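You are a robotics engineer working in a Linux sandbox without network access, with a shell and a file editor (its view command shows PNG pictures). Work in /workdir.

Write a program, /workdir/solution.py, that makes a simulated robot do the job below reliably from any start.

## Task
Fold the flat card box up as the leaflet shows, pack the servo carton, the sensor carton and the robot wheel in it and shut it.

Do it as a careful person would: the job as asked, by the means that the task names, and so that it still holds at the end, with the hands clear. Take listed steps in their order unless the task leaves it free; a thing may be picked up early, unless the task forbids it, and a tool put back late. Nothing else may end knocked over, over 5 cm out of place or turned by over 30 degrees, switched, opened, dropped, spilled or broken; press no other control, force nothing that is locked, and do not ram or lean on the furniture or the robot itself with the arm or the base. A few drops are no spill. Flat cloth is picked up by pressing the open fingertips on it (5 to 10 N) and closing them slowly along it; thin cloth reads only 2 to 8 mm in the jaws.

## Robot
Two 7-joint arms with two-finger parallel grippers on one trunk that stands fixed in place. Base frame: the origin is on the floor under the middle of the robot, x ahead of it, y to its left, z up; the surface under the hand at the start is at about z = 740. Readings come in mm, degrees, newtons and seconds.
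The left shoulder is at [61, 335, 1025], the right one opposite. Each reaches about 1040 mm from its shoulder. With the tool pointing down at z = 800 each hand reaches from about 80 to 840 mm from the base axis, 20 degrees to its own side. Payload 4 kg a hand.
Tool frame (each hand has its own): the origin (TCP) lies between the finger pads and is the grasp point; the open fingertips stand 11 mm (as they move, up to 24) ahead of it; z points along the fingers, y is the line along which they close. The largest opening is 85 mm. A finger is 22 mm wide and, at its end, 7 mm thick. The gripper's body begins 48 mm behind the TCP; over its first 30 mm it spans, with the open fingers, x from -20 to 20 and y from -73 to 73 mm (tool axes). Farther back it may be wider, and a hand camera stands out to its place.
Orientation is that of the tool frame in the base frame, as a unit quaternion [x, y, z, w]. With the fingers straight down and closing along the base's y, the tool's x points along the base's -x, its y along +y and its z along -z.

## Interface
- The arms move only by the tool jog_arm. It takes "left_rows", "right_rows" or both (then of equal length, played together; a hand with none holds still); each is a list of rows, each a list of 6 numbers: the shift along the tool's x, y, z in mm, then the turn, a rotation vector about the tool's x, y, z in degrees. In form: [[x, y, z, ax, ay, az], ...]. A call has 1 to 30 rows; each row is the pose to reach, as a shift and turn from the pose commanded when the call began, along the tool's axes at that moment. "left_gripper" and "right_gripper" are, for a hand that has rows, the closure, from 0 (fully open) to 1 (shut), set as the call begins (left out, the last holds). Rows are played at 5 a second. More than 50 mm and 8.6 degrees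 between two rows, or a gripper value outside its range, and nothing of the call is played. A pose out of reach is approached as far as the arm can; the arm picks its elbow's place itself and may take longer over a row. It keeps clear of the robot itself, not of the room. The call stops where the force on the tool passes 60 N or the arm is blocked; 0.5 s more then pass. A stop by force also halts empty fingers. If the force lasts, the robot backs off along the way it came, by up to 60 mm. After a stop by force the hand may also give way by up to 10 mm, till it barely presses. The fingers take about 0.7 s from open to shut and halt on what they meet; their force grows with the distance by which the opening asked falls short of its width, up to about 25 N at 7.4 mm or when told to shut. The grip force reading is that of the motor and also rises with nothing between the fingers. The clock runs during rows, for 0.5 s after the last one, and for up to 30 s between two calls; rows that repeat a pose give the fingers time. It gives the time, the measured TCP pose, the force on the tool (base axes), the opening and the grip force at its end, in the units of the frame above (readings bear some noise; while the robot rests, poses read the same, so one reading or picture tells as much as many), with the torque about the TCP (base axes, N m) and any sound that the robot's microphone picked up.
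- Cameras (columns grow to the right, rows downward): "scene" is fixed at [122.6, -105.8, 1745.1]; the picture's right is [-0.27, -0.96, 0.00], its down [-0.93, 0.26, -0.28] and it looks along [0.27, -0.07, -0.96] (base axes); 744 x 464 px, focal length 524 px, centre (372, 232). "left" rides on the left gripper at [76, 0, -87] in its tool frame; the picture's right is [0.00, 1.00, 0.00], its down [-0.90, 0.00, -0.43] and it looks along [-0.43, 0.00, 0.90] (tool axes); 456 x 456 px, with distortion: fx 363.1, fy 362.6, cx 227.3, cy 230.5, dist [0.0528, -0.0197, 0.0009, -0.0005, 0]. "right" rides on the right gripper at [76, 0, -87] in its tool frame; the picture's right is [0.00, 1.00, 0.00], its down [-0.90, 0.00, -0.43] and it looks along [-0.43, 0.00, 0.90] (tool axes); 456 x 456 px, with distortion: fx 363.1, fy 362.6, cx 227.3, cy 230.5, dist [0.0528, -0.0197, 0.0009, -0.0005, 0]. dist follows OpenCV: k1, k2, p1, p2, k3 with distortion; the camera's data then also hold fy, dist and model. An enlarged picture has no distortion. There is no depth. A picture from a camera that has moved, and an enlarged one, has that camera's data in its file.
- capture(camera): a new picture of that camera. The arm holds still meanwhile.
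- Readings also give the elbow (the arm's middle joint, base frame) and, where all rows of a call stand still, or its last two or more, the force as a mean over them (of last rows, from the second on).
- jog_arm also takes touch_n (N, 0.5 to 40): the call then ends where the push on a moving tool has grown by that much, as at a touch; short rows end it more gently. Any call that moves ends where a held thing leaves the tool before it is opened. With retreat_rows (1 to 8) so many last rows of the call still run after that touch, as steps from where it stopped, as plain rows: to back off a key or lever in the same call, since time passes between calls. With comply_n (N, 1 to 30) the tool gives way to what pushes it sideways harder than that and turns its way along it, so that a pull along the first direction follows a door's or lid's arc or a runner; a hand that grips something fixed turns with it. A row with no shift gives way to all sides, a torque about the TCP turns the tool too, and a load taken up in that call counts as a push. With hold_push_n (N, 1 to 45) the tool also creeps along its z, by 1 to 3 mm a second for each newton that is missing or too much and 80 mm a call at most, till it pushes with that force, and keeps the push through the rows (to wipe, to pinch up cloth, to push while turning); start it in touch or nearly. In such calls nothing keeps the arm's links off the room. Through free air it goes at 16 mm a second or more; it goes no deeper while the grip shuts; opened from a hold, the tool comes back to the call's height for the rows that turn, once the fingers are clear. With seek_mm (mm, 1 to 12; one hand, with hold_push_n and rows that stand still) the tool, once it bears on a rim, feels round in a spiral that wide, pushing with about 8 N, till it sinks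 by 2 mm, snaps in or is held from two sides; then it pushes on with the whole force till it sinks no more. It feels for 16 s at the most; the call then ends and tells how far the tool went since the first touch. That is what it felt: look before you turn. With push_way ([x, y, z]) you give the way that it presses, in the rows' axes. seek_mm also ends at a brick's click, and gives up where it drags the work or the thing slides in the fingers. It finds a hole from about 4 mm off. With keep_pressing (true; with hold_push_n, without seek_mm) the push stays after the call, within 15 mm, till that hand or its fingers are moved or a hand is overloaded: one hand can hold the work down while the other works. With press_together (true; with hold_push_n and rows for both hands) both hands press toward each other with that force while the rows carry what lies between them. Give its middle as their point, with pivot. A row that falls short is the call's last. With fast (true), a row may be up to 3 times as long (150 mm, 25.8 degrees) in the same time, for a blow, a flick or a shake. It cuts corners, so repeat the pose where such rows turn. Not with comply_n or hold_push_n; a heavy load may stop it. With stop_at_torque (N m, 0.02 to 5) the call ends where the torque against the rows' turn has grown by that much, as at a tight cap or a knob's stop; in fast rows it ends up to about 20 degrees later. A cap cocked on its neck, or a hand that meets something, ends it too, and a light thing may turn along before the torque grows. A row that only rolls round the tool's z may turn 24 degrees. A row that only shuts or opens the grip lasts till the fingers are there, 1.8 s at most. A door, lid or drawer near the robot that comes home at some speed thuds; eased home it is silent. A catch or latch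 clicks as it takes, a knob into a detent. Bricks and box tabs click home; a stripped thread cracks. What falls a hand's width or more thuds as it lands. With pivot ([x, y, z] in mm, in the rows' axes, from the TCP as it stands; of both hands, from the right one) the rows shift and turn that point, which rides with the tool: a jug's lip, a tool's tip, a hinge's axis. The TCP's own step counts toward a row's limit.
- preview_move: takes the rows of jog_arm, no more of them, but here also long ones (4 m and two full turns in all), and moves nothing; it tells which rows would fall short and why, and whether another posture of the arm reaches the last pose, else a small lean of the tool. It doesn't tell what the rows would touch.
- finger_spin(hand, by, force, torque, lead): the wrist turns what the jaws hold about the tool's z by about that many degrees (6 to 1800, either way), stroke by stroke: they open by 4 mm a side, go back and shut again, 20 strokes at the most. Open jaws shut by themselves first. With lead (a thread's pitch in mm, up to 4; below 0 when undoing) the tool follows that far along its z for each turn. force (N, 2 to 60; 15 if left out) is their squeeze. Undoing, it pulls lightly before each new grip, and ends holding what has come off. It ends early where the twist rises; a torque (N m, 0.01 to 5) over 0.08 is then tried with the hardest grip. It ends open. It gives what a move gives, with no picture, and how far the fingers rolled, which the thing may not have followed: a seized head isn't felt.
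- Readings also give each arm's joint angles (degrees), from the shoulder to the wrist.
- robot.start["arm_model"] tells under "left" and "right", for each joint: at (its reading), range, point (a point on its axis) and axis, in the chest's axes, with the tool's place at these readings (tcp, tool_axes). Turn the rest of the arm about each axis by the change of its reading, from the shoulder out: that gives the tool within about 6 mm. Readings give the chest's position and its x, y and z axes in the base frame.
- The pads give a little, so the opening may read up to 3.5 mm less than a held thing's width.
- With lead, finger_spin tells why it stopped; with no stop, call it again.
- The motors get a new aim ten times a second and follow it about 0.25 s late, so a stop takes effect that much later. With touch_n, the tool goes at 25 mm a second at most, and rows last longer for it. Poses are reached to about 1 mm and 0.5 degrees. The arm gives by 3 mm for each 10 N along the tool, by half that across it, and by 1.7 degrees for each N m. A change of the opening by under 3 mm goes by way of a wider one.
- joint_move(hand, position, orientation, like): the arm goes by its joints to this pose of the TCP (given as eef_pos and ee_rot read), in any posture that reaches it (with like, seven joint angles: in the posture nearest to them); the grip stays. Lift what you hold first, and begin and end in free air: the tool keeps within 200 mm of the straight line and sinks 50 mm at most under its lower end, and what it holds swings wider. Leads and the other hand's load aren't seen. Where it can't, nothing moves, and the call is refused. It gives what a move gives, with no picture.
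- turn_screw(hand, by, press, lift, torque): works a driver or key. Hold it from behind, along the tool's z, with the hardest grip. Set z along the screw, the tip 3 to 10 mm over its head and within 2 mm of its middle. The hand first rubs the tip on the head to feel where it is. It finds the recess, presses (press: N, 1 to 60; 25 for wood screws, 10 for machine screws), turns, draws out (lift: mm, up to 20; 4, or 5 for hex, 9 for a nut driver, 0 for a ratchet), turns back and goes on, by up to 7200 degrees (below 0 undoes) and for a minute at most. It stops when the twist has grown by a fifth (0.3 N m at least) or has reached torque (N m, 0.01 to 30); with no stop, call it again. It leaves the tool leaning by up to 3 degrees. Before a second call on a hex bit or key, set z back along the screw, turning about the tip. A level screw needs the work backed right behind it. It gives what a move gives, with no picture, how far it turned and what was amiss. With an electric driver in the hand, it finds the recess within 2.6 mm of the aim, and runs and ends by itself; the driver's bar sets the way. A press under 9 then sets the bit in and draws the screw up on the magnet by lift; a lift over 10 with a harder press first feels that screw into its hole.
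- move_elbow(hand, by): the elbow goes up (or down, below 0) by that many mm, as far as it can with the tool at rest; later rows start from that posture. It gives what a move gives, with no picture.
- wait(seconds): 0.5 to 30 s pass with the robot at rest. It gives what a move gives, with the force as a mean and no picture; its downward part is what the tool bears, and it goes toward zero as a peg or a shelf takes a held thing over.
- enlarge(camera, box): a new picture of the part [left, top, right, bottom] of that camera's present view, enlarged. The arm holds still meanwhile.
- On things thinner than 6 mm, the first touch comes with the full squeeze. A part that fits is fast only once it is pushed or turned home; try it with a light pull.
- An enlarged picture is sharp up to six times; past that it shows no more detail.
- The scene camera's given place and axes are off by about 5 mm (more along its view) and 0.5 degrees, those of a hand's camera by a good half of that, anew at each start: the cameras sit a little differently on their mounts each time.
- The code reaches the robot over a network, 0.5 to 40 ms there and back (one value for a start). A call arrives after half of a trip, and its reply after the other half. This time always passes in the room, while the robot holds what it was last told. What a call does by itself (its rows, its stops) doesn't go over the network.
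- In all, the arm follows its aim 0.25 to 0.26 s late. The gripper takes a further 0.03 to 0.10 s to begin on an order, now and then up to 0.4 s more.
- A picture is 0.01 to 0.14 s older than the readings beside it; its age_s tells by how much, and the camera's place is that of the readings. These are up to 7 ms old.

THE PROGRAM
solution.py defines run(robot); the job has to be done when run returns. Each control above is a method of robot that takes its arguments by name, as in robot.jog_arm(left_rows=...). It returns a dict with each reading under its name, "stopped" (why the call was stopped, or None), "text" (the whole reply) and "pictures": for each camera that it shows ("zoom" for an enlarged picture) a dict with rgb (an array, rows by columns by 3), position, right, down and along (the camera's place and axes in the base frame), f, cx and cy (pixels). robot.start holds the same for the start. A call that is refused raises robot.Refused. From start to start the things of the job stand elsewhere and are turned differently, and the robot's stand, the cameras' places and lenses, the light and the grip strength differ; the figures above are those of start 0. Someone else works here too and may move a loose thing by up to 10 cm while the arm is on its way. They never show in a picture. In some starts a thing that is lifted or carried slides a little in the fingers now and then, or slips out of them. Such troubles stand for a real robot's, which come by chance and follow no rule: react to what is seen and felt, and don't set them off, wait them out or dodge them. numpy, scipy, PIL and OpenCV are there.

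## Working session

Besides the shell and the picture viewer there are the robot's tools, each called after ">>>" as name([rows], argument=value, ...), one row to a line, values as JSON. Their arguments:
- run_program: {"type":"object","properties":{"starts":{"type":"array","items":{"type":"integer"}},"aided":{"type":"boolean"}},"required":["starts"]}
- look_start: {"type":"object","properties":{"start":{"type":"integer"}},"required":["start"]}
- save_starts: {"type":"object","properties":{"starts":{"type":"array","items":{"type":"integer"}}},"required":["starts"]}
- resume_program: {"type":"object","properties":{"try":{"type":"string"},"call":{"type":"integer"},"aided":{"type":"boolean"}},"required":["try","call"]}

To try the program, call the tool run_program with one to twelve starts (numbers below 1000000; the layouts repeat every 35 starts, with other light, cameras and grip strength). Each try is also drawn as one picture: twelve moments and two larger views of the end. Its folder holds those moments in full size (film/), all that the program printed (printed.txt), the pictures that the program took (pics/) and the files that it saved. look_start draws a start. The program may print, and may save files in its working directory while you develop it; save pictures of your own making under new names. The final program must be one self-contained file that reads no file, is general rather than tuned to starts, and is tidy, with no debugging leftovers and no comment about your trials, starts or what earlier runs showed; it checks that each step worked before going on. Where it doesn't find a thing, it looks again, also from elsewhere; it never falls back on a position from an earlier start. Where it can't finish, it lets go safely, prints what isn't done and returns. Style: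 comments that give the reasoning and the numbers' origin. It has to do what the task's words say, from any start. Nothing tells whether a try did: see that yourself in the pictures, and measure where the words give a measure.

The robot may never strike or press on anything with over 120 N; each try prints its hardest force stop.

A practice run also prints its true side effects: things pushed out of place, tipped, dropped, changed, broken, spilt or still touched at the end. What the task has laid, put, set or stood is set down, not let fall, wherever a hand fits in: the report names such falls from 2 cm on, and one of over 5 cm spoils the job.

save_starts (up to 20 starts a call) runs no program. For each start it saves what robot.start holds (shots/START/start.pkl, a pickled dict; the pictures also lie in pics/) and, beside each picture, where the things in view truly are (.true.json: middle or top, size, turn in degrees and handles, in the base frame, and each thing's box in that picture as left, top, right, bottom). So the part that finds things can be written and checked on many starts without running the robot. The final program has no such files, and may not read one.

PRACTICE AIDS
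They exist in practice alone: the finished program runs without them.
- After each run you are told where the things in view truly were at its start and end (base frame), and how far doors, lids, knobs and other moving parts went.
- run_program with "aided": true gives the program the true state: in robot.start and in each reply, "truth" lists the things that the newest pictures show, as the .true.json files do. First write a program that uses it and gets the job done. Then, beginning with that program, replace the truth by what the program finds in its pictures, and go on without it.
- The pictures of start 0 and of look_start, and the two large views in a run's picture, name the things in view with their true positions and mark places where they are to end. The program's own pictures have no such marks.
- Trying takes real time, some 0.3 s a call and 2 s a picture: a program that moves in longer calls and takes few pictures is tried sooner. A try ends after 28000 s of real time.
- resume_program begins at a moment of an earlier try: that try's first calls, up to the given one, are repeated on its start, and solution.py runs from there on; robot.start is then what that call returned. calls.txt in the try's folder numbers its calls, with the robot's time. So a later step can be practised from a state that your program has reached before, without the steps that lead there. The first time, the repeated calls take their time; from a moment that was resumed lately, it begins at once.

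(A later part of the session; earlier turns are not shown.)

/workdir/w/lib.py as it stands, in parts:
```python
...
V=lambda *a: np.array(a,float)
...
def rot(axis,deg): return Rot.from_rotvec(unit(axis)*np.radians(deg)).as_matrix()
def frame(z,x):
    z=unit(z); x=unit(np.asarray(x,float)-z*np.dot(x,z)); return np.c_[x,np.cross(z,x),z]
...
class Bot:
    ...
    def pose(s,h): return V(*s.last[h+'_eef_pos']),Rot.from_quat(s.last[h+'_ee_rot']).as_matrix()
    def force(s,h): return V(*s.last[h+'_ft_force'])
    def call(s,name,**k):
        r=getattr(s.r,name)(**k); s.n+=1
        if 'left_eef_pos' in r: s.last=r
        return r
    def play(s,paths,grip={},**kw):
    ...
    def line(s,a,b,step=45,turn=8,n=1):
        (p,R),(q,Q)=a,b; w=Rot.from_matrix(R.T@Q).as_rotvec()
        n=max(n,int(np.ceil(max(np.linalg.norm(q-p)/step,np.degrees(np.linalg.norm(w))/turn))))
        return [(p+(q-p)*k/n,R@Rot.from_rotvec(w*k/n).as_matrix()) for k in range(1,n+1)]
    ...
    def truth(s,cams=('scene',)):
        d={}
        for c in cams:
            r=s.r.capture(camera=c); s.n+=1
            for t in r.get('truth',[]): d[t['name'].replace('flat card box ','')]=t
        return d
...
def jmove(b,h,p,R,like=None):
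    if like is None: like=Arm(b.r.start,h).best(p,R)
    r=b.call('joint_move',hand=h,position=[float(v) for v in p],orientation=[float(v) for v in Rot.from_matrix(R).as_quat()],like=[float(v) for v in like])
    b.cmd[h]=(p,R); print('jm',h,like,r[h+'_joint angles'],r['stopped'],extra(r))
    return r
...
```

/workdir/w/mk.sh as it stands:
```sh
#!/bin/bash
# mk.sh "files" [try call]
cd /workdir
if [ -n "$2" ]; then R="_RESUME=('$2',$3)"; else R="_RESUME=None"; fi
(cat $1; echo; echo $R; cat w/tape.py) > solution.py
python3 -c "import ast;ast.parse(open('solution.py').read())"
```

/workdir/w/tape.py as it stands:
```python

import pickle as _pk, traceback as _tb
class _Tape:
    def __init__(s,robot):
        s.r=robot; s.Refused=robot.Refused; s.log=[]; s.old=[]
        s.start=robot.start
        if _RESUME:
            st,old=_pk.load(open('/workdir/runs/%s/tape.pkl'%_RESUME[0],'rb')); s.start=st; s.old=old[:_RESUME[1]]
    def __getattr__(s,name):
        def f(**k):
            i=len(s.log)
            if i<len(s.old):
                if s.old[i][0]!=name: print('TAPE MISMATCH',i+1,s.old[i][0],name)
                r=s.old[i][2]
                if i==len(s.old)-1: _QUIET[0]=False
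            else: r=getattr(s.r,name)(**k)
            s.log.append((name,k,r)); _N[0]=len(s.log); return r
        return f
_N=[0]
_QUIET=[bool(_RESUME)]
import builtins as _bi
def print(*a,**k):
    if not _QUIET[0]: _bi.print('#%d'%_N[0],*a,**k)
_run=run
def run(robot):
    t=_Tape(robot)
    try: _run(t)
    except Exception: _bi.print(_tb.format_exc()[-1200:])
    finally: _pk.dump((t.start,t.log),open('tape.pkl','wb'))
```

```bash
cd /workdir
cat > w/ex.py <<'E'
TIP=24
DN=V(0,0,-1)
class X:
    """experiment helper working in the box frame, on fingertips"""
    def __init__(s,robot):
        s.b=Bot(robot); T={t['name']:t for t in robot.start['truth']}; s.T=T
        s.set(T['flat card box'])
    def set(s,bx): s.B=rot([0,0,1],bx['yaw']); s.O=V(*bx['centre'][:2],740)
    def P(s,p,R,tip=TIP): R=s.B@R; return s.O+s.B@V(*p)-R[:,2]*tip,R
    def tip(s,h,tip=TIP): p,R=s.b.pose(h); return s.B.T@(p+R[:,2]*tip-s.O)
    def ctip(s,h,tip=TIP): p,R=s.b.cmd[h]; return s.B.T@(p+R[:,2]*tip-s.O)
    def F(s,h): return s.B.T@V(*s.b.last.get(h+'_mean force',s.b.force(h)))
    def sh(s,tag='',hs=('left','right')): print(tag,'t%.0f'%s.b.last['time'],*['%s %s F%s'%(h[0],s.tip(h),s.F(h)) for h in hs])
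    def jm(s,h,p,R): return jmove(s.b,h,*s.P(p,R))
    def mv(s,step=45,hold=0,grip={},turn=8,tip=TIP,**w):
        kw={k:w.pop(k) for k in list(w) if k not in('left','right')}
        legs=max(len(v) for v in w.values()); paths={h:[] for h in w}; at={h:s.b.cmd[h] for h in w}
        for i in range(legs):
            to={h:s.P(*w[h][min(i,len(w[h])-1)],tip) for h in w}
            n=max(len(s.b.line(at[h],to[h],step,turn)) for h in w)
            for h in w: paths[h]+=s.b.line(at[h],to[h],step,turn,n)
            at=to
        for h in w: paths[h]+=[paths[h][-1]]*hold
        return s.b.play(paths,grip,**kw)
    def ang(s,tag='',cams=('scene',),upd=False):
        d=s.b.truth(cams); bx=d.get('flat card box')
        short=lambda k:''.join(w[0] for w in k.split())+('' if ' ' in k else k[1:3])
        print(tag,{short(k):t['now'] for k,t in d.items() if abs(t.get('now',0))>0.5}, bx and (s.B.T@(V(*bx['centre'])-s.O),bx['yaw'],bx['tilt']))
        if upd and bx: s.set(bx)
        return d
    def sync(s):
        for h in('left','right'): s.b.cmd[h]=s.b.pose(h)
E
cat > w/e5.py <<'E'
def run(robot):
    x=X(robot); b=x.b
    RN=frame(DN,[1,0,0]); RF=frame(DN,[-1,0,0])
    x.jm('right',(0,215,150),RF); x.jm('left',(0,-110,150),RN)
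    x.mv(left=[((0,-110,15),RN)],right=[((0,215,15),RF)],grip={'left':1,'right':1},hold=2); x.sh('over')
    x.mv(left=[((0,-110,1),RN)],right=[((0,215,1),RF)],step=4,hold=3); x.sh('down')
    x.mv(left=[((60,-130,1),RN)],right=[((60,195,1),RF)],step=10,hold=2); x.sh('slid')
    x.mv(left=[((60,-130,40),RN)],right=[((60,195,40),RF)]); x.ang('slid',upd=True)
    E=144.7+11
    x.mv(left=[((E+10,0,40),RN),((E+10,0,8),RN)],right=[((-E-10,0,40),RF),((-E-10,0,8),RF)],hold=2); x.sh('out')
    x.mv(left=[((E+10,0,0),RN)],right=[((-E-10,0,0),RF)],step=3,hold=3); x.sh('low')
    x.mv(left=[((E-1.5,0,0),RN)],right=[((-E+1.5,0,0),RF)],step=3,hold=3); x.sh('sq')
    L=53.2
    for th,pre in ((4,2.5),(8,3.5),(12,3.5),(16,3.5),(22,3.5),(30,3)):
        e=91.5+L*np.cos(np.radians(th))+11-pre; z=L*np.sin(np.radians(th))
        x.mv(left=[((e,0,z),RN)],right=[((-e,0,z),RF)],step=2,hold=2); x.sh(th); x.ang()
    x.mv(left=[((104,0,28),RN)],right=[((-104,0,28),RF)],step=5,hold=2); x.sh(90); x.ang()
    for th in (120,134,140):
        a=np.radians(th); z=26; e=91.5+(z-1.5)/np.tan(a)+1.5/np.sin(a)+11
        x.mv(left=[((e,0,z),RN)],right=[((-e,0,z),RF)],step=5,hold=2); x.sh(th); x.ang()
    b.call('wait',seconds=5)
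    x.mv(left=[((125,0,35),RN),((125,0,100),RN)],right=[((-125,0,35),RF),((-125,0,100),RF)],step=15); x.ang('rel',('scene','left','right'))
E
w/mk.sh "w/lib.py w/ex.py w/e5.py"
```

```text
(no output)
```

>>> run_program(starts=[2], aided=true)

```text
start 2: the program ran to its end; ended at 46 s after 35 calls; force stops 0; side effects: none; picture: runs/020_start2/film.png
truly, at the start (base frame, mm): flat card box middle [425.0, -216.0, 741.0], turned -177.0 degrees; servo carton middle [411.0, 88.0, 752.0], turned 141.0 degrees; flat card box inside top [425.0, -217.0, 743.0], turned -177.0 degrees; sensor carton middle [248.0, -61.0, 750.0], turned -115.0 degrees; robot wheel middle [561.0, 141.0, 750.0], turned 131.0 degrees; flat card box left side middle [543.0, -210.0, 741.0], turned to 0.0 degrees (shut 90.0, open 0.0); box leaflet middle [697.0, -174.0, 873.0], turned -86.0 degrees; flat card box left back ear middle [548.0, -317.0, 741.0], turned to 0.0 degrees (shut 90.0, open 0.0); flat card box back wall middle [430.0, -324.0, 741.0], turned to -0.0 degrees (shut 90.0, open 0.0); flat card box left front ear middle [538.0, -103.0, 741.0], turned to -0.0 degrees (shut 90.0, open 0.0); flat card box front wall middle [420.0, -107.0, 741.0], turned to -0.0 degrees (shut 90.0, open 0.0); flat card box wall top middle [419.0, -78.0, 741.0], turned to -0.0 degrees (shut 90.0, open 0.0); flat card box right side middle [307.0, -221.0, 741.0], turned to 0.0 degrees (shut 90.0, open 0.0); flat card box lid middle [435.0, -427.0, 741.0], turned to 0.0 degrees (shut 90.0, open 0.0); flat card box left lid wing middle [543.0, -425.0, 741.0], turned to 0.0 degrees (shut 90.0, open 0.0); flat card box right back ear middle [312.0, -329.0, 741.0],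 turned to 0.0 degrees (shut 90.0, open 0.0)
truly, at the end (base frame, mm): flat card box middle [444.0, -202.0, 741.0], turned -178.0 degrees; servo carton middle [411.0, 88.0, 752.0], turned 141.0 degrees; sensor carton middle [237.0, -54.0, 750.0], turned -127.0 degrees; robot wheel middle [561.0, 141.0, 750.0], turned 131.0 degrees; flat card box left side middle [537.0, -198.0, 768.0], turned to 85.8 degrees (shut 90.0, open 0.0); flat card box right side middle [339.0, -206.0, 765.0], turned to 60.2 degrees (shut 90.0, open 0.0); flat card box left back ear middle [547.0, -305.0, 768.0], turned to -9.1 degrees (shut 90.0, open 0.0); flat card box left front ear middle [537.0, -90.0, 768.0], turned to -9.0 degrees (shut 90.0, open 0.0); flat card box right back ear middle [344.0, -314.0, 765.0], turned to 0.0 degrees (shut 90.0, open 0.0); flat card box right front ear middle [335.0, -99.0, 765.0], turned to 0.2 degrees (shut 90.0, open 0.0); flat card box back wall middle [449.0, -310.0, 741.0], turned to -0.0 degrees (shut 90.0, open 0.0); flat card box front wall middle [439.0, -94.0, 742.0], turned to 0.0 degrees (shut 90.0, open 0.0); box leaflet middle [697.0, -174.0, 873.0], turned -86.0 degrees; flat card box wall top middle [438.0, -64.0, 742.0], turned to 0.2 degrees (shut 90.0, open 0.0); flat card box inner wall middle [437.0, -34.0, 742.0], turned to -0.0 degrees (shut 90.0, open 0.0); flat card box left lid wing middle [561.0, -412.0, 742.0], turned to 0.4 degrees (shut 90.0, open 0.0)
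truly, parts that move: flat card box left side turns from 90 (shut) to 0 (open) degrees: 0 at the start, 0 to 146.6 on the way, 85.8 at the end; flat card box left back ear turns from 90 (shut) to 0 (open) degrees: 0 at the start, -24.1 to 0 on the way, -9.1 at the end; flat card box back wall turns from 90 (shut) to 0 (open) degrees: -0 at the start, -1.4 to 0.2 on the way, -0 at the end; flat card box left front ear turns from 90 (shut) to 0 (open) degrees: -0 at the start, -23.8 to -0 on the way, -9 at the end; flat card box front wall turns from 90 (shut) to 0 (open) degrees: -0 at the start, -0 to 0.1 on the way, 0 at the end; flat card box wall top turns from 90 (shut) to 0 (open) degrees: -0 at the start, -0 to 0.3 on the way, 0.2 at the end; flat card box right side turns from 90 (shut) to 0 (open) degrees: 0 at the start, 0 to 117.2 on the way, 60.2 at the end; flat card box lid turns from 90 (shut) to 0 (open) degrees: 0 at the start, -0.1 to 0 on the way, -0.1 at the end
7.8] [-15.7, 20.2, -0.8, 108.4, 0.5, 51.6, 17.9] None []
#2 jm left [ 43.   41.8 -14.3  71.4  10.2  68.1 119.4] [42.3, 42.2, -15.7, 70.8, 11.1, 68.8, 118.8] None []
#3 over t11 l [  -2.1 -108.6   19.1] F[ 0.1  0.2 -1. ] r [ -1.3 215.4  15.2] F[-0.3  0.4 -1.2]
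#4 down t13 l [  -1.1 -110.     2.8] F[ 0.2 -0.3  2.2] r [ -0.8 215.1   2.7] F[ 0.7 -1.2  4.8]
#5 slid t15 l [  60.2 -129.     2.9] F[-1.9  0.4  5.7] r [ 58.8 196.1   2.6] F[-2.3  0.7  6.8]
#7 slid {} (array([ 39.4, -13.1,   2. ]), -177.0, 0)
#8 out t18 l [166.    2.2   8.9] F[-0.3 -0.  -0.8] r [-162.9    0.6    7.9] F[-0.2  0.  -0.6]
#9 low t20 l [166.   2.   0.] F[0.3 0.2 0. ] r [-164.6    0.5    0.5] F[ 0.1 -0.2 -0.1]
#10 sq t22 l [155.6   0.3   0.5] F[2.7 0.2 0.2] r [-155.1    0.6    0.9] F[-2.2  0.1  0.7]
#11 4 t23 l [156.6   0.7   4.7] F[ 4.1  0.  -0.1] r [-154.     0.5    3.6] F[-3.7 -0.1 -0.4]
#12  {} (array([1.1, 0.9, 5. ]), -177.0, 0)
#13 8 t25 l [156.6   0.9   7. ] F[ 5.2  0.2 -0.5] r [-154.1    0.6    8.8] F[-5.7  0.1 -0.5]
#14  {'bw': -0.7} (array([1.1, 0.9, 9. ]), -177.0, 1)
#15 12 t26 l [156.9  -0.4  10.4] F[ 5.1 -0.2 -0.4] r [-153.6    0.1   12.6] F[-5.1 -0.2 -0.4]
#16  {'bw': -0.9} (array([ 2. , -0.1, 12. ]), -177.0, 1)
#17 16 t27 l [156.6  -0.   12.8] F[ 7.3  0.1 -0.5] r [-154.2    0.5   16.4] F[-6.4  0.2 -0. ]
#18  {'bw': -1.1} (array([ 1. , -0.1, 15. ]), -177.0, 1)
#19 22 t29 l [156.9  -0.3  17.9] F[ 9.5 -0.1 -0.3] r [-153.7    0.1   21.9] F[-9.8 -0.2 -0.2]
#20  {'bw': -1.4} (array([ 2. , -0.1, 20. ]), -177.0, 2)
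#21 30 t31 l [156.7   0.   24.4] F[13.3  0.4 -0.3] r [-153.7   -0.    29.2] F[-13.   -0.1  -0.2]
#22  {'rs': 1.8, 'ls': 1.8, 'bw': -1.4} (array([ 1. , -0.1, 26. ]), -177.0, 2)
#23 90 t34 l [103.    2.8  53.3] F[ 10.  -10.1  38. ] r [-122.9   -0.2   50.8] F[-16.4   3.1  33.9]
#24  {'rs': 86.6, 'ls': 68.8} (array([-1.9,  1.1,  1. ]), -176.0, 0)
#25 120 t35 l [75.7  2.8 47.9] F[-10.6  -5.5  29.3] r [-99.1  -0.2  53.5] F[ 0.   3.6 51.2]
#26  {'rs': 117.2, 'ls': 95.2} (array([-1.9,  1.1,  1. ]), -176.0, 0)
#27 134 t36 l [82.7  0.5 24.8] F[ 2.8  0.4 -0.6] r [-81.1  -0.1  35.7] F[ 1.9  0.1 19. ]
#28  {'rs': 91.2, 'ls': 140.7, 'lfe': -6.4, 'lbe': -6.5} (array([-21. ,   0.1,   1. ]), -177.0, 0)
#29 140 t38 l [78.7  0.2 25.2] F[ 3.9 -0.2 -0.6] r [-79.3  -0.1  33.3] F[-3.9  0.2 10.7]
#30  {'rs': 100.5, 'ls': 143.9, 'lfe': -14.8, 'lbe': -14.9} (array([-21. ,   0.1,   1. ]), -177.0, 0)
#35 rel {'ls': 85.8, 'rs': 60.2, 'lbe': -9.1, 'lfe': -9.0} (array([-59.1,   0.1,   1. ]), -178.0, 0)
```

```bash
cd /workdir
cat > w/e5.py <<'E'
RN=frame(DN,[1,0,0]); RF=frame(DN,[-1,0,0])
def sides(x):
    b=x.b
    x.jm('right',(0,215,150),RF); x.jm('left',(0,-110,150),RN)
    x.mv(left=[((0,-110,15),RN)],right=[((0,215,15),RF)],grip={'left':1,'right':1},hold=1)
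    x.mv(left=[((0,-110,-7),RN)],right=[((0,215,-7),RF)],step=6,hold=2); x.sh('down')
    x.mv(left=[((50,0-110,-7),RN)],right=[((50,215,-7),RF)],step=6,hold=2); x.sh('slid')
    x.mv(left=[((50,-110,40),RN)],right=[((50,215,40),RF)]); x.ang('slid',upd=True)
    E=144.7+11
    def both(pts,**k): x.mv(left=[((e,0,z),RN) for e,z in pts],right=[((-e,0,z),RF) for e,z in pts],**k)
    both([(E+10,40),(E+10,8)],hold=1)
    both([(E+10,-2),(E-7,-2)],step=4,hold=2); x.sh('sq')
    both([(E-7,4),(E-17,6)],step=3,hold=2); x.sh('buckle'); x.ang()
    both([(E-19,15)],step=3,hold=2); x.sh('up'); x.ang()
    both([(E-22,28),(E-27,38)],step=3,hold=2); x.sh('up'); x.ang()
    both([(E+8,42),(E+8,5)],step=10,hold=1); x.sh('off'); x.ang()
    both([(E-5,3),(E-15,12),(E-30,15),(104,10),(102,2)],step=5,hold=2); x.sh('90'); x.ang()
    x.mv(left=[((106,0,24),RN),((68,0,24),RN)],step=5,hold=20); x.sh('A'); x.ang()
    x.mv(left=[((106,0,24),RN),((103,0,2),RN)],step=8,hold=1); x.sh('A back'); x.ang()
    x.mv(right=[((-106,0,24),RF),((-68,0,24),RF)],step=5,hold=20); x.sh('B'); x.ang()
    x.mv(right=[((-104,0,24),RF)],step=8)
    both([(130,30),(130,100)],step=15); x.ang('rel',('scene','left','right'),upd=True)
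def run(robot):
    x=X(robot); sides(x)
E
w/mk.sh "w/lib.py w/ex.py w/e5.py"
```

```text
(no output)
```

>>> run_program(starts=[2], aided=true)

```text
start 2: the program ran to its end; ended at 56 s after 32 calls; force stops 0; side effects: none; picture: runs/021_start2/film.png
truly, at the start (base frame, mm): flat card box middle [425.0, -216.0, 741.0], turned -177.0 degrees; servo carton middle [411.0, 88.0, 752.0], turned 141.0 degrees; flat card box inside top [425.0, -217.0, 743.0], turned -177.0 degrees; sensor carton middle [248.0, -61.0, 750.0], turned -115.0 degrees; robot wheel middle [561.0, 141.0, 750.0], turned 131.0 degrees; flat card box left side middle [543.0, -210.0, 741.0], turned to 0.0 degrees (shut 90.0, open 0.0); box leaflet middle [697.0, -174.0, 873.0], turned -86.0 degrees; flat card box left back ear middle [548.0, -317.0, 741.0], turned to 0.0 degrees (shut 90.0, open 0.0); flat card box back wall middle [430.0, -324.0, 741.0], turned to -0.0 degrees (shut 90.0, open 0.0); flat card box left front ear middle [538.0, -103.0, 741.0], turned to -0.0 degrees (shut 90.0, open 0.0); flat card box front wall middle [420.0, -107.0, 741.0], turned to -0.0 degrees (shut 90.0, open 0.0); flat card box wall top middle [419.0, -78.0, 741.0], turned to -0.0 degrees (shut 90.0, open 0.0); flat card box right side middle [307.0, -221.0, 741.0], turned to 0.0 degrees (shut 90.0, open 0.0); flat card box lid middle [435.0, -427.0, 741.0], turned to 0.0 degrees (shut 90.0, open 0.0); flat card box left lid wing middle [543.0, -425.0, 741.0], turned to 0.0 degrees (shut 90.0, open 0.0); flat card box right back ear middle [312.0, -329.0, 741.0], turned to 0.0 degrees (shut 90.0, open 0.0)
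truly, at the end (base frame, mm): flat card box middle [384.0, -217.0, 741.0], turned -176.0 degrees; servo carton middle [411.0, 88.0, 752.0], turned 141.0 degrees; sensor carton middle [242.0, -57.0, 750.0], turned -124.0 degrees; robot wheel middle [561.0, 141.0, 750.0], turned 131.0 degrees; flat card box left side middle [481.0, -211.0, 768.0], turned to 79.6 degrees (shut 90.0, open 0.0); flat card box right side middle [287.0, -224.0, 768.0], turned to 77.7 degrees (shut 90.0, open 0.0); flat card box left back ear middle [488.0, -319.0, 767.0], turned to -1.2 degrees (shut 90.0, open 0.0); flat card box right front ear middle [280.0, -116.0, 767.0], turned to -1.3 degrees (shut 90.0, open 0.0); flat card box right back ear middle [294.0, -331.0, 767.0], turned to -1.3 degrees (shut 90.0, open 0.0); flat card box left front ear middle [474.0, -104.0, 767.0], turned to -1.2 degrees (shut 90.0, open 0.0); box leaflet middle [697.0, -174.0, 873.0], turned -86.0 degrees; flat card box back wall middle [391.0, -326.0, 742.0], turned to 0.0 degrees (shut 90.0, open 0.0); flat card box front wall middle [378.0, -109.0, 742.0], turned to 0.3 degrees (shut 90.0, open 0.0); flat card box wall top middle [376.0, -80.0, 742.0], turned to 0.5 degrees (shut 90.0, open 0.0); flat card box inner wall middle [374.0, -50.0, 742.0], turned to -0.0 degrees (shut 90.0, open 0.0); flat card box left lid wing middle [505.0, -425.0, 742.0], turned to 0.3 degrees (shut 90.0, open 0.0)
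truly, parts that move: flat card box left side turns from 90 (shut) to 0 (open) degrees: 0 at the start, 0 to 138.6 on the way, 79.6 at the end; flat card box left back ear turns from 90 (shut) to 0 (open) degrees: 0 at the start, -5.9 to 0 on the way, -1.2 at the end; flat card box back wall turns from 90 (shut) to 0 (open) degrees: -0 at the start, -0.1 to 0.3 on the way, 0 at the end; flat card box left front ear turns from 90 (shut) to 0 (open) degrees: -0 at the start, -5.7 to 0.1 on the way, -1.2 at the end; flat card box front wall turns from 90 (shut) to 0 (open) degrees: -0 at the start, -0 to 0.3 on the way, 0.3 at the end; flat card box wall top turns from 90 (shut) to 0 (open) degrees: -0 at the start, -0 to 0.5 on the way, 0.5 at the end; flat card box right side turns from 90 (shut) to 0 (open) degrees: 0 at the start, 0 to 135.4 on the way, 77.7 at the end; flat card box lid turns from 90 (shut) to 0 (open) degrees: 0 at the start, -0.1 to 0.1 on the way, -0.1 at the end
#1 jm right [-15.9  20.1  -0.9 108.7   0.4  51.3  17.8] [-15.6, 20.1, -0.7, 108.6, 0.6, 51.3, 17.6] None []
#2 jm left [ 43.   41.8 -14.3  71.4  10.2  68.1 119.4] [42.1, 42.2, -16.0, 71.0, 11.4, 68.5, 118.7] None []
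#4 down t12 l [  -1.6 -109.3    2.6] F[ 2.8 -2.7 14. ] r [ -1.2 215.5   2.4] F[ 3.7 -2.2 20.2]
#5 slid t15 l [  43.1 -106.7    2.6] F[-5.6  0.  13.8] r [ 42.3 216.8   2.5] F[-7.5  0.6 20.1]
#7 slid {} (array([41.1,  0.9,  2. ]), -177.0, 0)
#9 sq t21 l [155.1   1.8  -0.1] F[7.2 1.  4.8] r [-155.2    0.3    1.4] F[-8.9  0.   0.1]
#10 buckle t23 l [156.3   0.5   2.5] F[19.8  0.2 -0.4] r [-153.8    1.2   10.5] F[-19.6   0.2   0.1]
#11  {'rs': 3.4, 'ls': 6.7} (array([ 1. , -0.1,  3. ]), -177.0, 1)
#12 up t25 l [155.    0.3  12.4] F[19.3 -0.3  0.3] r [-150.5    0.5   19.8] F[-18.5   0.4   2.5]
#13  {'rs': 13.2, 'ls': 21.9} (array([ 1. , -0.1,  1. ]), -177.0, 0)
#14 up t27 l [136.9   0.7  41. ] F[10.5 -0.7  6.6] r [-134.7    0.4   42.7] F[-8.7 -0.2  5. ]
#15  {'rs': 50.5, 'ls': 53.3} (array([0., 0., 1.]), -177.0, 0)
#16 off t30 l [162.7  -0.5   4.8] F[ 0.4 -0.3 -0.5] r [-163.1   -0.3    5.1] F[ 0.5  0.7 -0.5]
#17  {'ls': 23.4, 'rs': 21.7} (array([-1. ,  0.1,  2. ]), -178.0, 0)
#18 90 t34 l [107.2   2.4  13.4] F[ 8.  -4.4 18. ] r [-113.     0.3   15.8] F[-8.7  1.  20. ]
#19  {'ls': 91.4} (array([-8.9,  1.5,  1. ]), -177.0, 0)
#21 A t42 l [71.6  0.2 24.7] F[5.3 0.3 1.4] r [-112.6    0.1   15.8] F[-7.7  0.7 20.3]
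#22  {'ls': 91.4, 'rs': 135.4, 'rfe': -1.3} (array([-8.9,  1.5,  1. ]), -177.0, 0)
#23 A back t44 l [103.1   1.   14.7] F[ 3.6 -6.6 20.8] r [-112.4    0.1   15.8] F[-7.3  0.2 21.2]
#24  {'ls': 91.3, 'rfe': -1.3} (array([-8.9,  1.5,  1. ]), -177.0, 0)
#26 B t52 l [104.6   4.4  15.5] F[ 4.4 -1.6 19.8] r [-73.9  -1.2  27.5] F[-6.3 -0.6  2.5]
#27  {'rs': 89.8, 'ls': 138.6, 'rfe': -1.3, 'lfe': -5.7, 'lbe': -5.9, 'rlw': 0.9} (array([1.2, 2.9, 1. ]), -176.0, 0)
#32 rel {'ls': 79.6, 'lbe': -1.2, 'rfe': -1.3, 'lfe': -1.2, 'rlw': 0.9, 'rs': 77.7, 'rbe': -1.3} (array([-0.1, -2. ,  1. ]), -176.0, 0)
```

```bash
cd /workdir
cat > w/ex.py <<'E'
DN=V(0,0,-1)
def ahead(w): return 24+57.15*(np.sqrt(1-(w/114.3-0.103)**2)-0.9947)
def tool(cam,lean=(0,0)):
    """camera toward cam (x,y), top of the tool leaning toward lean (degrees along x,y)"""
    R=frame(DN,[*cam,0]); a=np.hypot(*lean)
    return rot([-lean[1],lean[0],0],a)@R if a else R
class X:
    """experiment helper working in the box frame; pt = point of the tool that is steered"""
    def __init__(s,robot):
        s.b=Bot(robot); T={t['name']:t for t in robot.start['truth']}; s.T=T
        s.set(T['flat card box']); s.pt={h:V(0,0,24) for h in('left','right')}
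    def set(s,bx): s.B=rot([0,0,1],bx['yaw']); s.O=V(*bx['centre'][:2],740)
    def P(s,h,p,R): R=s.B@R; return s.O+s.B@V(*p)-R@s.pt[h],R
    def tip(s,h): p,R=s.b.pose(h); return s.B.T@(p+R@s.pt[h]-s.O)
    def F(s,h): return s.B.T@V(*s.b.last.get(h+'_mean force',s.b.force(h)))
    def sh(s,tag='',hs=('left','right')): print(tag,'t%.0f'%s.b.last['time'],*['%s %s F%s'%(h[0],s.tip(h),s.F(h)) for h in hs])
    def jm(s,h,p,R): return jmove(s.b,h,*s.P(h,p,R))
    def mv(s,step=45,hold=0,grip={},turn=8,**w):
        kw={k:w.pop(k) for k in list(w) if k not in('left','right')}
        legs=max(len(v) for v in w.values()); paths={h:[] for h in w}; at={h:s.b.cmd[h] for h in w}
        for i in range(legs):
            to={h:s.P(h,*w[h][min(i,len(w[h])-1)]) for h in w}
            n=max(len(s.b.line(at[h],to[h],step,turn)) for h in w)
            for h in w: paths[h]+=s.b.line(at[h],to[h],step,turn,n)
            at=to
        for h in w: paths[h]+=[paths[h][-1]]*hold
        return s.b.play(paths,grip,**kw)
    def ang(s,tag='',cams=('scene',),upd=False,only=None):
        d=s.b.truth(cams); bx=d.get('flat card box')
        short=lambda k:''.join(w[0] for w in k.split())+('' if ' ' in k else k[1:3])
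        print(tag,' '.join('%s %.0f'%(short(k),d[k]['now']) for k in sorted(d) if abs(d[k].get('now',0))>0.9 and (only is None or short(k) in only.split())), bx and ('%s %.0f %.0f'%(s.B.T@(V(*bx['centre'])-s.O),bx['yaw'],bx['tilt'])))
        if upd and bx: s.set(bx)
        return d
cs=lambda a:(np.cos(np.radians(a)),np.sin(np.radians(a)))
E
sed -i "s/; print('jm',h,like,r\[h+'_joint angles'\],r\['stopped'\],extra(r))//" w/lib.py
cat > w/e5.py <<'E'
def N(l=0): return tool((-1,0),(l,0))
def Fa(l=0): return tool((1,0),(-l,0))
def sides(x):
    b=x.b
    x.jm('right',(0,215,150),Fa()); x.jm('left',(0,-110,150),N())
    x.mv(left=[((0,-110,15),N())],right=[((0,215,15),Fa())],grip={'left':1,'right':1},hold=1)
    x.mv(left=[((0,-110,-7),N())],right=[((0,215,-7),Fa())],step=6,hold=2)
    x.mv(left=[((35,0-110,-7),N())],right=[((35,215,-7),Fa())],step=6,hold=2)
    x.mv(left=[((35,-110,40),N())],right=[((35,215,40),Fa())]); x.ang('slid',upd=True)
    E=144.7; x.pt={h:V(11,0,24) for h in x.pt}
    def both(pts,**k): x.mv(left=[((e,0,z),N(l)) for e,z,l in pts],right=[((-e,0,z),Fa(l)) for e,z,l in pts],**k)
    x.mv(left=[((E+10,-110,40),N())],right=[((-E-10,215,40),Fa())])
    both([(E+10,40,0),(E+10,8,0)],hold=1)
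    both([(E+10,-2,0),(E-7,-2,0)],step=4,hold=2); x.sh('sq')
    both([(E-7,4,0),(E-17,6,0),(E-19,15,0),(E-22,28,0),(E-27,38,0)],step=3,hold=2); x.sh('up')
    both([(E+8,42,0),(E+8,5,0)],step=10,hold=1)
    both([(E-5,4,0),(E-15,12,5),(E-30,16,10),(97,16,18),(92,9,20)],step=5,hold=2); x.sh('90'); x.ang()
    x.mv(left=[((93,0,24),N(15)),((53,0,24),N(10))],step=5,hold=20); x.sh('A'); x.ang()
    x.mv(left=[((93,0,24),N(15)),((92,0,9),N(20))],step=8,hold=1)
    x.mv(right=[((-93,0,24),Fa(15)),((-53,0,24),Fa(10))],step=5,hold=20); x.sh('B'); x.ang()
    x.mv(right=[((-93,0,24),Fa(15))],step=8)
    both([(120,30,10),(120,100,0)],step=15); x.ang('rel',upd=True)
    x.pt={h:V(0,0,24) for h in x.pt}
def ears(x,h,sy,R):
    for sx in (1,-1):
        def at(a,z=22,r=38):
            c,s=cs(a); d=V(-sx*s,sy*c); n=V(sx*c,sy*s)
            return ((*(V(sx*93,sy*78.2)+r*d+n*(1.5+13*abs(c)+11*abs(s))),z),R)
        x.mv(**{h:[at(-35,80),at(-35)]},step=25)
        x.mv(**{h:[at(a) for a in range(-20,161,10)]},step=12,hold=10); x.sh('ear',[h]); x.ang()
        x.mv(**{h:[at(a) for a in range(140,59,-20)]+[at(60,80)]},step=25)
def allears(x):
    RF=tool((0,-1)); RB=tool((0,1))
    x.mv(left=[((60,-130,100),N())],right=[((-60,150,100),Fa())])
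    x.mv(left=[((0,-130,100),RF),((0,-110,20),tool((0,-1),(0,-15)))],right=[((0,150,100),tool((0,-1))),((0,150,100),tool((-1,0))),((0,150,100),RB)])
    x.mv(left=[((0,-110,-14),tool((0,-1),(0,-15)))],step=7,hold=1); x.sh('hold')
    ears(x,'right',1,RB)
    RH=tool((0,1),(0,25))
    x.mv(left=[((0,-130,80),RF)],right=[((0,60,80),RH),((0,50,20),RH)])
    x.mv(right=[((0,50,-14),RH)],step=7,hold=1); x.sh('hold'); x.ang()
    ears(x,'left',-1,RF)
    x.ang('ears',('scene','left','right'),upd=True)
def run(robot):
    x=X(robot); sides(x); allears(x)
E
w/mk.sh "w/lib.py w/ex.py w/e5.py"
```

```text
(no output)
```

>>> run_program(starts=[2], aided=true)

```text
start 2: the program ran to its end; ended at 126 s after 50 calls; force stops 0; side effects: none; picture: runs/022_start2/film.png
truly, at the start (base frame, mm): flat card box middle [425.0, -216.0, 741.0], turned -177.0 degrees; servo carton middle [411.0, 88.0, 752.0], turned 141.0 degrees; flat card box inside top [425.0, -217.0, 743.0], turned -177.0 degrees; sensor carton middle [248.0, -61.0, 750.0], turned -115.0 degrees; robot wheel middle [561.0, 141.0, 750.0], turned 131.0 degrees; flat card box left side middle [543.0, -210.0, 741.0], turned to 0.0 degrees (shut 90.0, open 0.0); box leaflet middle [697.0, -174.0, 873.0], turned -86.0 degrees; flat card box left back ear middle [548.0, -317.0, 741.0], turned to 0.0 degrees (shut 90.0, open 0.0); flat card box back wall middle [430.0, -324.0, 741.0], turned to -0.0 degrees (shut 90.0, open 0.0); flat card box left front ear middle [538.0, -103.0, 741.0], turned to -0.0 degrees (shut 90.0, open 0.0); flat card box front wall middle [420.0, -107.0, 741.0], turned to -0.0 degrees (shut 90.0, open 0.0); flat card box wall top middle [419.0, -78.0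, 741.0], turned to -0.0 degrees (shut 90.0, open 0.0); flat card box right side middle [307.0, -221.0, 741.0], turned to 0.0 degrees (shut 90.0, open 0.0); flat card box lid middle [435.0, -427.0, 741.0], turned to 0.0 degrees (shut 90.0, open 0.0); flat card box left lid wing middle [543.0, -425.0, 741.0], turned to 0.0 degrees (shut 90.0, open 0.0); flat card box right back ear middle [312.0, -329.0, 741.0], turned to 0.0 degrees (shut 90.0, open 0.0)
truly, at the end (base frame, mm): flat card box middle [397.0, -218.0, 742.0], turned -177.0 degrees; servo carton middle [411.0, 88.0, 752.0], turned 141.0 degrees; sensor carton middle [248.0, -61.0, 750.0], turned -115.0 degrees; robot wheel middle [561.0, 141.0, 750.0], turned 131.0 degrees; flat card box right lid wing middle [300.0, -438.0, 742.0], turned to 0.2 degrees (shut 90.0, open 0.0); flat card box lid middle [407.0, -429.0, 741.0], turned to -0.0 degrees (shut 90.0, open 0.0); flat card box lid flap middle [411.0, -528.0, 742.0], turned to 0.4 degrees (shut 90.0, open 0.0); flat card box right back ear middle [284.0, -331.0, 742.0], turned to 0.0 degrees (shut 90.0, open 0.0); flat card box back wall middle [402.0, -326.0, 742.0], turned to -0.0 degrees (shut 90.0, open 0.0); flat card box left lid wing middle [514.0, -427.0, 742.0], turned to 0.2 degrees (shut 90.0, open 0.0); flat card box left back ear middle [520.0, -320.0, 742.0], turned to 0.0 degrees (shut 90.0, open 0.0); flat card box right side middle [279.0, -224.0, 742.0], turned to -0.0 degrees (shut 90.0, open 0.0); black plug middle [309.0, -695.0, 746.0], turned -90.0 degrees; flat card box left front ear middle [510.0, -105.0, 742.0], turned to 0.1 degrees (shut 90.0, open 0.0); green plug middle [417.0, -700.0, 746.0], turned -90.0 degrees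; flat card box front wall middle [392.0, -110.0, 742.0], turned to 0.0 degrees (shut 90.0, open 0.0)
truly, parts that move: flat card box left side turns from 90 (shut) to 0 (open) degrees: 0 at the start, 0 to 0 on the way, 0 at the end; flat card box left back ear turns from 90 (shut) to 0 (open) degrees: 0 at the start, 0 to 0 on the way, 0 at the end; flat card box back wall turns from 90 (shut) to 0 (open) degrees: -0 at the start, -0.1 to -0 on the way, -0 at the end; flat card box left front ear turns from 90 (shut) to 0 (open) degrees: -0 at the start, -0 to 0.1 on the way, 0.1 at the end; flat card box front wall turns from 90 (shut) to 0 (open) degrees: -0 at the start, -0 to -0 on the way, 0 at the end; flat card box wall top turns from 90 (shut) to 0 (open) degrees: -0 at the start, -0 to 0.5 on the way, 0.5 at the end; flat card box right side turns from 90 (shut) to 0 (open) degrees: 0 at the start, 0 to 0 on the way, -0 at the end; flat card box lid turns from 90 (shut) to 0 (open) degrees: 0 at the start, 0 to 0.1 on the way, -0 at the end
3.5   30.1] F[0.  0.  0.1]
#11 up t45 l [116.8 -19.8  70.1] F[-0.1 -0.2 -0. ] r [-117.1   12.9   70.4] F[-0.1 -0.1  0. ]
#12    >> ['left hand out of reach, approached as far as the arm can: row 1 (row 1']
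#13    >> ['stops so far: 1', 'stopped in row 13 (left hand): the arm was blocked (arm near the other']
#13 90 t52 l [ 69.7 -19.7  81.9] F[ 0.1  0.6 -0.3] r [-73.6  12.1  82.4] F[ 0.2 -1.   0.2]
#14   [0. 0. 2.] -177 0
#15    >> ['stops so far: 1']
#16    >> ['stops so far: 1']
#16 A t61 l [53.6 -0.8 23.8] F[ 0.  -0.1 -0.1] r [-73.7  12.   82.4] F[ 0.  -0.1  0.1]
#17   [0. 0. 2.] -177 0
#18    >> ['stops so far: 1']
#19    >> ['stops so far: 1']
#20    >> ['stops so far: 1']
#20 B t73 l [93.5  1.9 10. ] F[0.3 0.4 3.4] r [-51.8   0.3  23.5] F[-0.   0.   0.1]
#21   [ 1.  -0.1  1. ] -177 0
#22    >> ['stops so far: 1']
#23    >> ['stops so far: 2', 'stopped in row 2 (left hand): the arm was blocked (arm near the other ']
#24 rel  [ 1.  -0.1  1. ] -177 0
#25    >> ['stops so far: 2']
#26    >> ['right hand out of reach, approached as far as the arm can: row 9 (row ', 'stops so far: 2']
#27    >> ['right hand out of reach, approached as far as the arm can: row 1 (row ', 'stops so far: 2']
#28    >> ['stops so far: 2']
#28 hold t82 l [  12.  -139.1   66.3] F[ 0.4 -1.1  0.1] r [-18.4 149.8 100.4] F[-1.1 -0.2  0.9]
#29    >> ['right hand out of reach, approached as far as the arm can: row 2 (row ', 'stops so far: 2']
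#30    >> ['stops so far: 2']
#30 ear t90 r [ -3.8 221.7  94.4] F[-0.1  0.1  0. ]
#31   [0. 0. 2.] -177 0
#32    >> ['stops so far: 2']
#33    >> ['stops so far: 2']
#34    >> ['stops so far: 2']
#34 ear t101 r [109.4 278.1  95.8] F[-0.2  0.1 -0.1]
#35   [0. 0. 2.] -177 0
#36    >> ['stops so far: 2']
#37    >> ['left hand out of reach, approached as far as the arm can: row 4 (row 4', 'stops so far: 2']
#38    >> ['stops so far: 2']
#38 hold t107 l [  14.2 -134.7  143.5] F[-0.1  0.2 -0.6] r [ 57.3 239.6 120.7] F[ 0.2 -0.7  0.1]
#39   [0. 0. 2.] -177 0
#40    >> ['left hand out of reach, approached as far as the arm can: row 1 (row 1', 'stops so far: 2']
#41    >> ['stops so far: 2']
#41 ear t114 l [-29.6 -64.9 131.7] F[-0.  -0.1 -0.1]
#42   [0. 0. 2.] -177 0
#43    >> ['stops so far: 2']
#44    >> ['left hand out of reach, approached as far as the arm can: row 5 (row 5', 'stops so far: 2']
#45    >> ['stops so far: 2']
#45 ear t124 l [-51.8 -50.2 190. ] F[0.1 0.  0.1]
#46   [0. 0. 2.] -177 0
#47    >> ['stops so far: 2']
#50 ears  [0. 0. 2.] -177 0
```

```bash
cd /workdir; head -12 runs/022_start2/printed.txt | cut -c1-250; python3 -c "
import pickle
st,log=pickle.load(open('runs/022_start2/tape.pkl','rb'))
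for i,(n,k,r) in enumerate(log[:14]):
    print(i+1,n,r.get('left_joint angles'),r.get('right_joint angles'),r.get('left_elbow'),r.get('right_elbow'))
    for l in r['text'].split('\n'):
        if 'reach' in l or 'block' in l: print('    ',l[:600])
"
```

```text
#7 slid  [27.1  0.6  2. ] -177 0
#9    >> ['left hand out of reach, approached as far as the arm can: row 5 (row 5', 'right hand out of reach, approached as far as the arm can: row 5 (row ']
#10 sq t39 l [138.1 -19.6  29.3] F[-0.1 -0.1  0.1] r [-135.9   13.5   30.1] F[0.  0.  0.1]
#11 up t45 l [116.8 -19.8  70.1] F[-0.1 -0.2 -0. ] r [-117.1   12.9   70.4] F[-0.1 -0.1  0. ]
#12    >> ['left hand out of reach, approached as far as the arm can: row 1 (row 1']
#13    >> ['stops so far: 1', 'stopped in row 13 (left hand): the arm was blocked (arm near the other']
#13 90 t52 l [ 69.7 -19.7  81.9] F[ 0.1  0.6 -0.3] r [-73.6  12.1  82.4] F[ 0.2 -1.   0.2]
#14   [0. 0. 2.] -177 0
#15    >> ['stops so far: 1']
#16    >> ['stops so far: 1']
#16 A t61 l [53.6 -0.8 23.8] F[ 0.  -0.1 -0.1] r [-73.7  12.   82.4] F[ 0.  -0.1  0.1]
#17   [0. 0. 2.] -177 0
1 joint_move [7.0, 31.1, -28.2, 71.6, 14.3, 80.7, 145.9] [24.0, 26.7, 54.8, 110.0, -26.1, 56.9, -134.2] [271.3, 308.9, 1386.1] [238.0, -260.2, 1398.4]
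2 joint_move [52.1, 40.7, 3.2, 71.9, -2.1, 67.5, -52.0] [24.0, 26.7, 54.8, 110.0, -26.1, 56.9, -134.2] [231.6, 118.9, 1343.2] [238.0, -260.2, 1398.4]
3 jog_arm [51.7, 50.5, 2.6, 79.1, -2.7, 50.5, -51.3] [13.0, 40.8, 40.6, 118.0, -44.2, 37.4, -119.4] [265.3, 77.9, 1292.1] [332.5, -273.7, 1342.1]
4 jog_arm [51.7, 51.8, 2.6, 79.9, -2.9, 48.1, -51.2] [11.4, 42.2, 38.6, 118.2, -46.4, 35.6, -117.4] [270.9, 74.8, 1284.1] [338.7, -279.8, 1333.3]
5 jog_arm [54.8, 49.8, 3.0, 84.7, -3.0, 44.6, -54.0] [9.2, 39.5, 36.6, 124.3, -48.9, 30.4, -112.0] [248.3, 69.8, 1295.8] [327.1, -292.8, 1349.5]
6 jog_arm [55.2, 45.9, 3.0, 84.3, -2.9, 49.8, -54.3] [14.5, 35.0, 43.8, 123.4, -41.1, 37.1, -118.4] [238.4, 84.2, 1319.0] [300.4, -274.0, 1366.5]
7 capture None None None None
8 jog_arm [72.3, 39.3, 3.8, 98.9, -3.6, 41.9, -69.7] [14.9, 50.0, 44.2, 90.4, -39.7, 56.4, -135.1] [145.7, 76.5, 1350.9] [373.3, -255.5, 1292.3]
9 jog_arm [74.5, 48.6, 4.2, 78.9, -4.1, 52.6, -72.3] [25.0, 44.3, 21.7, 91.0, -20.1, 48.6, -172.5] [148.2, 31.6, 1303.8] [330.7, -210.9, 1322.8]
     left hand out of reach, approached as far as the arm can: row 5 (row 5: the arm would meet the other arm; short by 19.0 mm and 0.0 degrees)
     right hand out of reach, approached as far as the arm can: row 5 (row 5: the arm would meet the other arm; short by 12.0 mm and 0.0 degrees)
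10 jog_arm [64.7, 50.4, -10.8, 78.2, 10.4, 52.3, -81.1] [31.5, 45.3, 31.2, 95.8, -29.9, 47.4, -164.1] [202.1, 42.8, 1294.4] [319.3, -176.5, 1318.8]
11 jog_arm [59.3, 48.7, -17.7, 74.6, 15.4, 58.9, -82.3] [36.1, 40.6, 37.1, 98.1, -30.0, 51.5, -163.5] [225.9, 62.8, 1300.8] [286.8, -171.8, 1341.9]
12 jog_arm [59.7, 48.5, -17.7, 74.8, 15.4, 58.9, -82.7] [25.8, 38.4, 20.9, 95.7, -16.9, 49.1, -174.8] [223.5, 63.0, 1305.8] [298.2, -223.3, 1353.2]
     left hand out of reach, approached as far as the arm can: row 1 (row 1: the arm would meet the other arm; short by 4.0 mm and 0.0 degrees)
13 jog_arm [46.4, 60.0, -57.6, 76.9, 66.7, 76.8, -114.9] [24.4, 43.2, 21.2, 87.2, -16.2, 69.2, -175.4] [316.3, 73.3, 1239.6] [327.4, -217.2, 1329.4]
     stopped in row 13 (left hand): the arm was blocked (arm near the other arm); the commanded pose is now the measured one
14 capture None None None None
```

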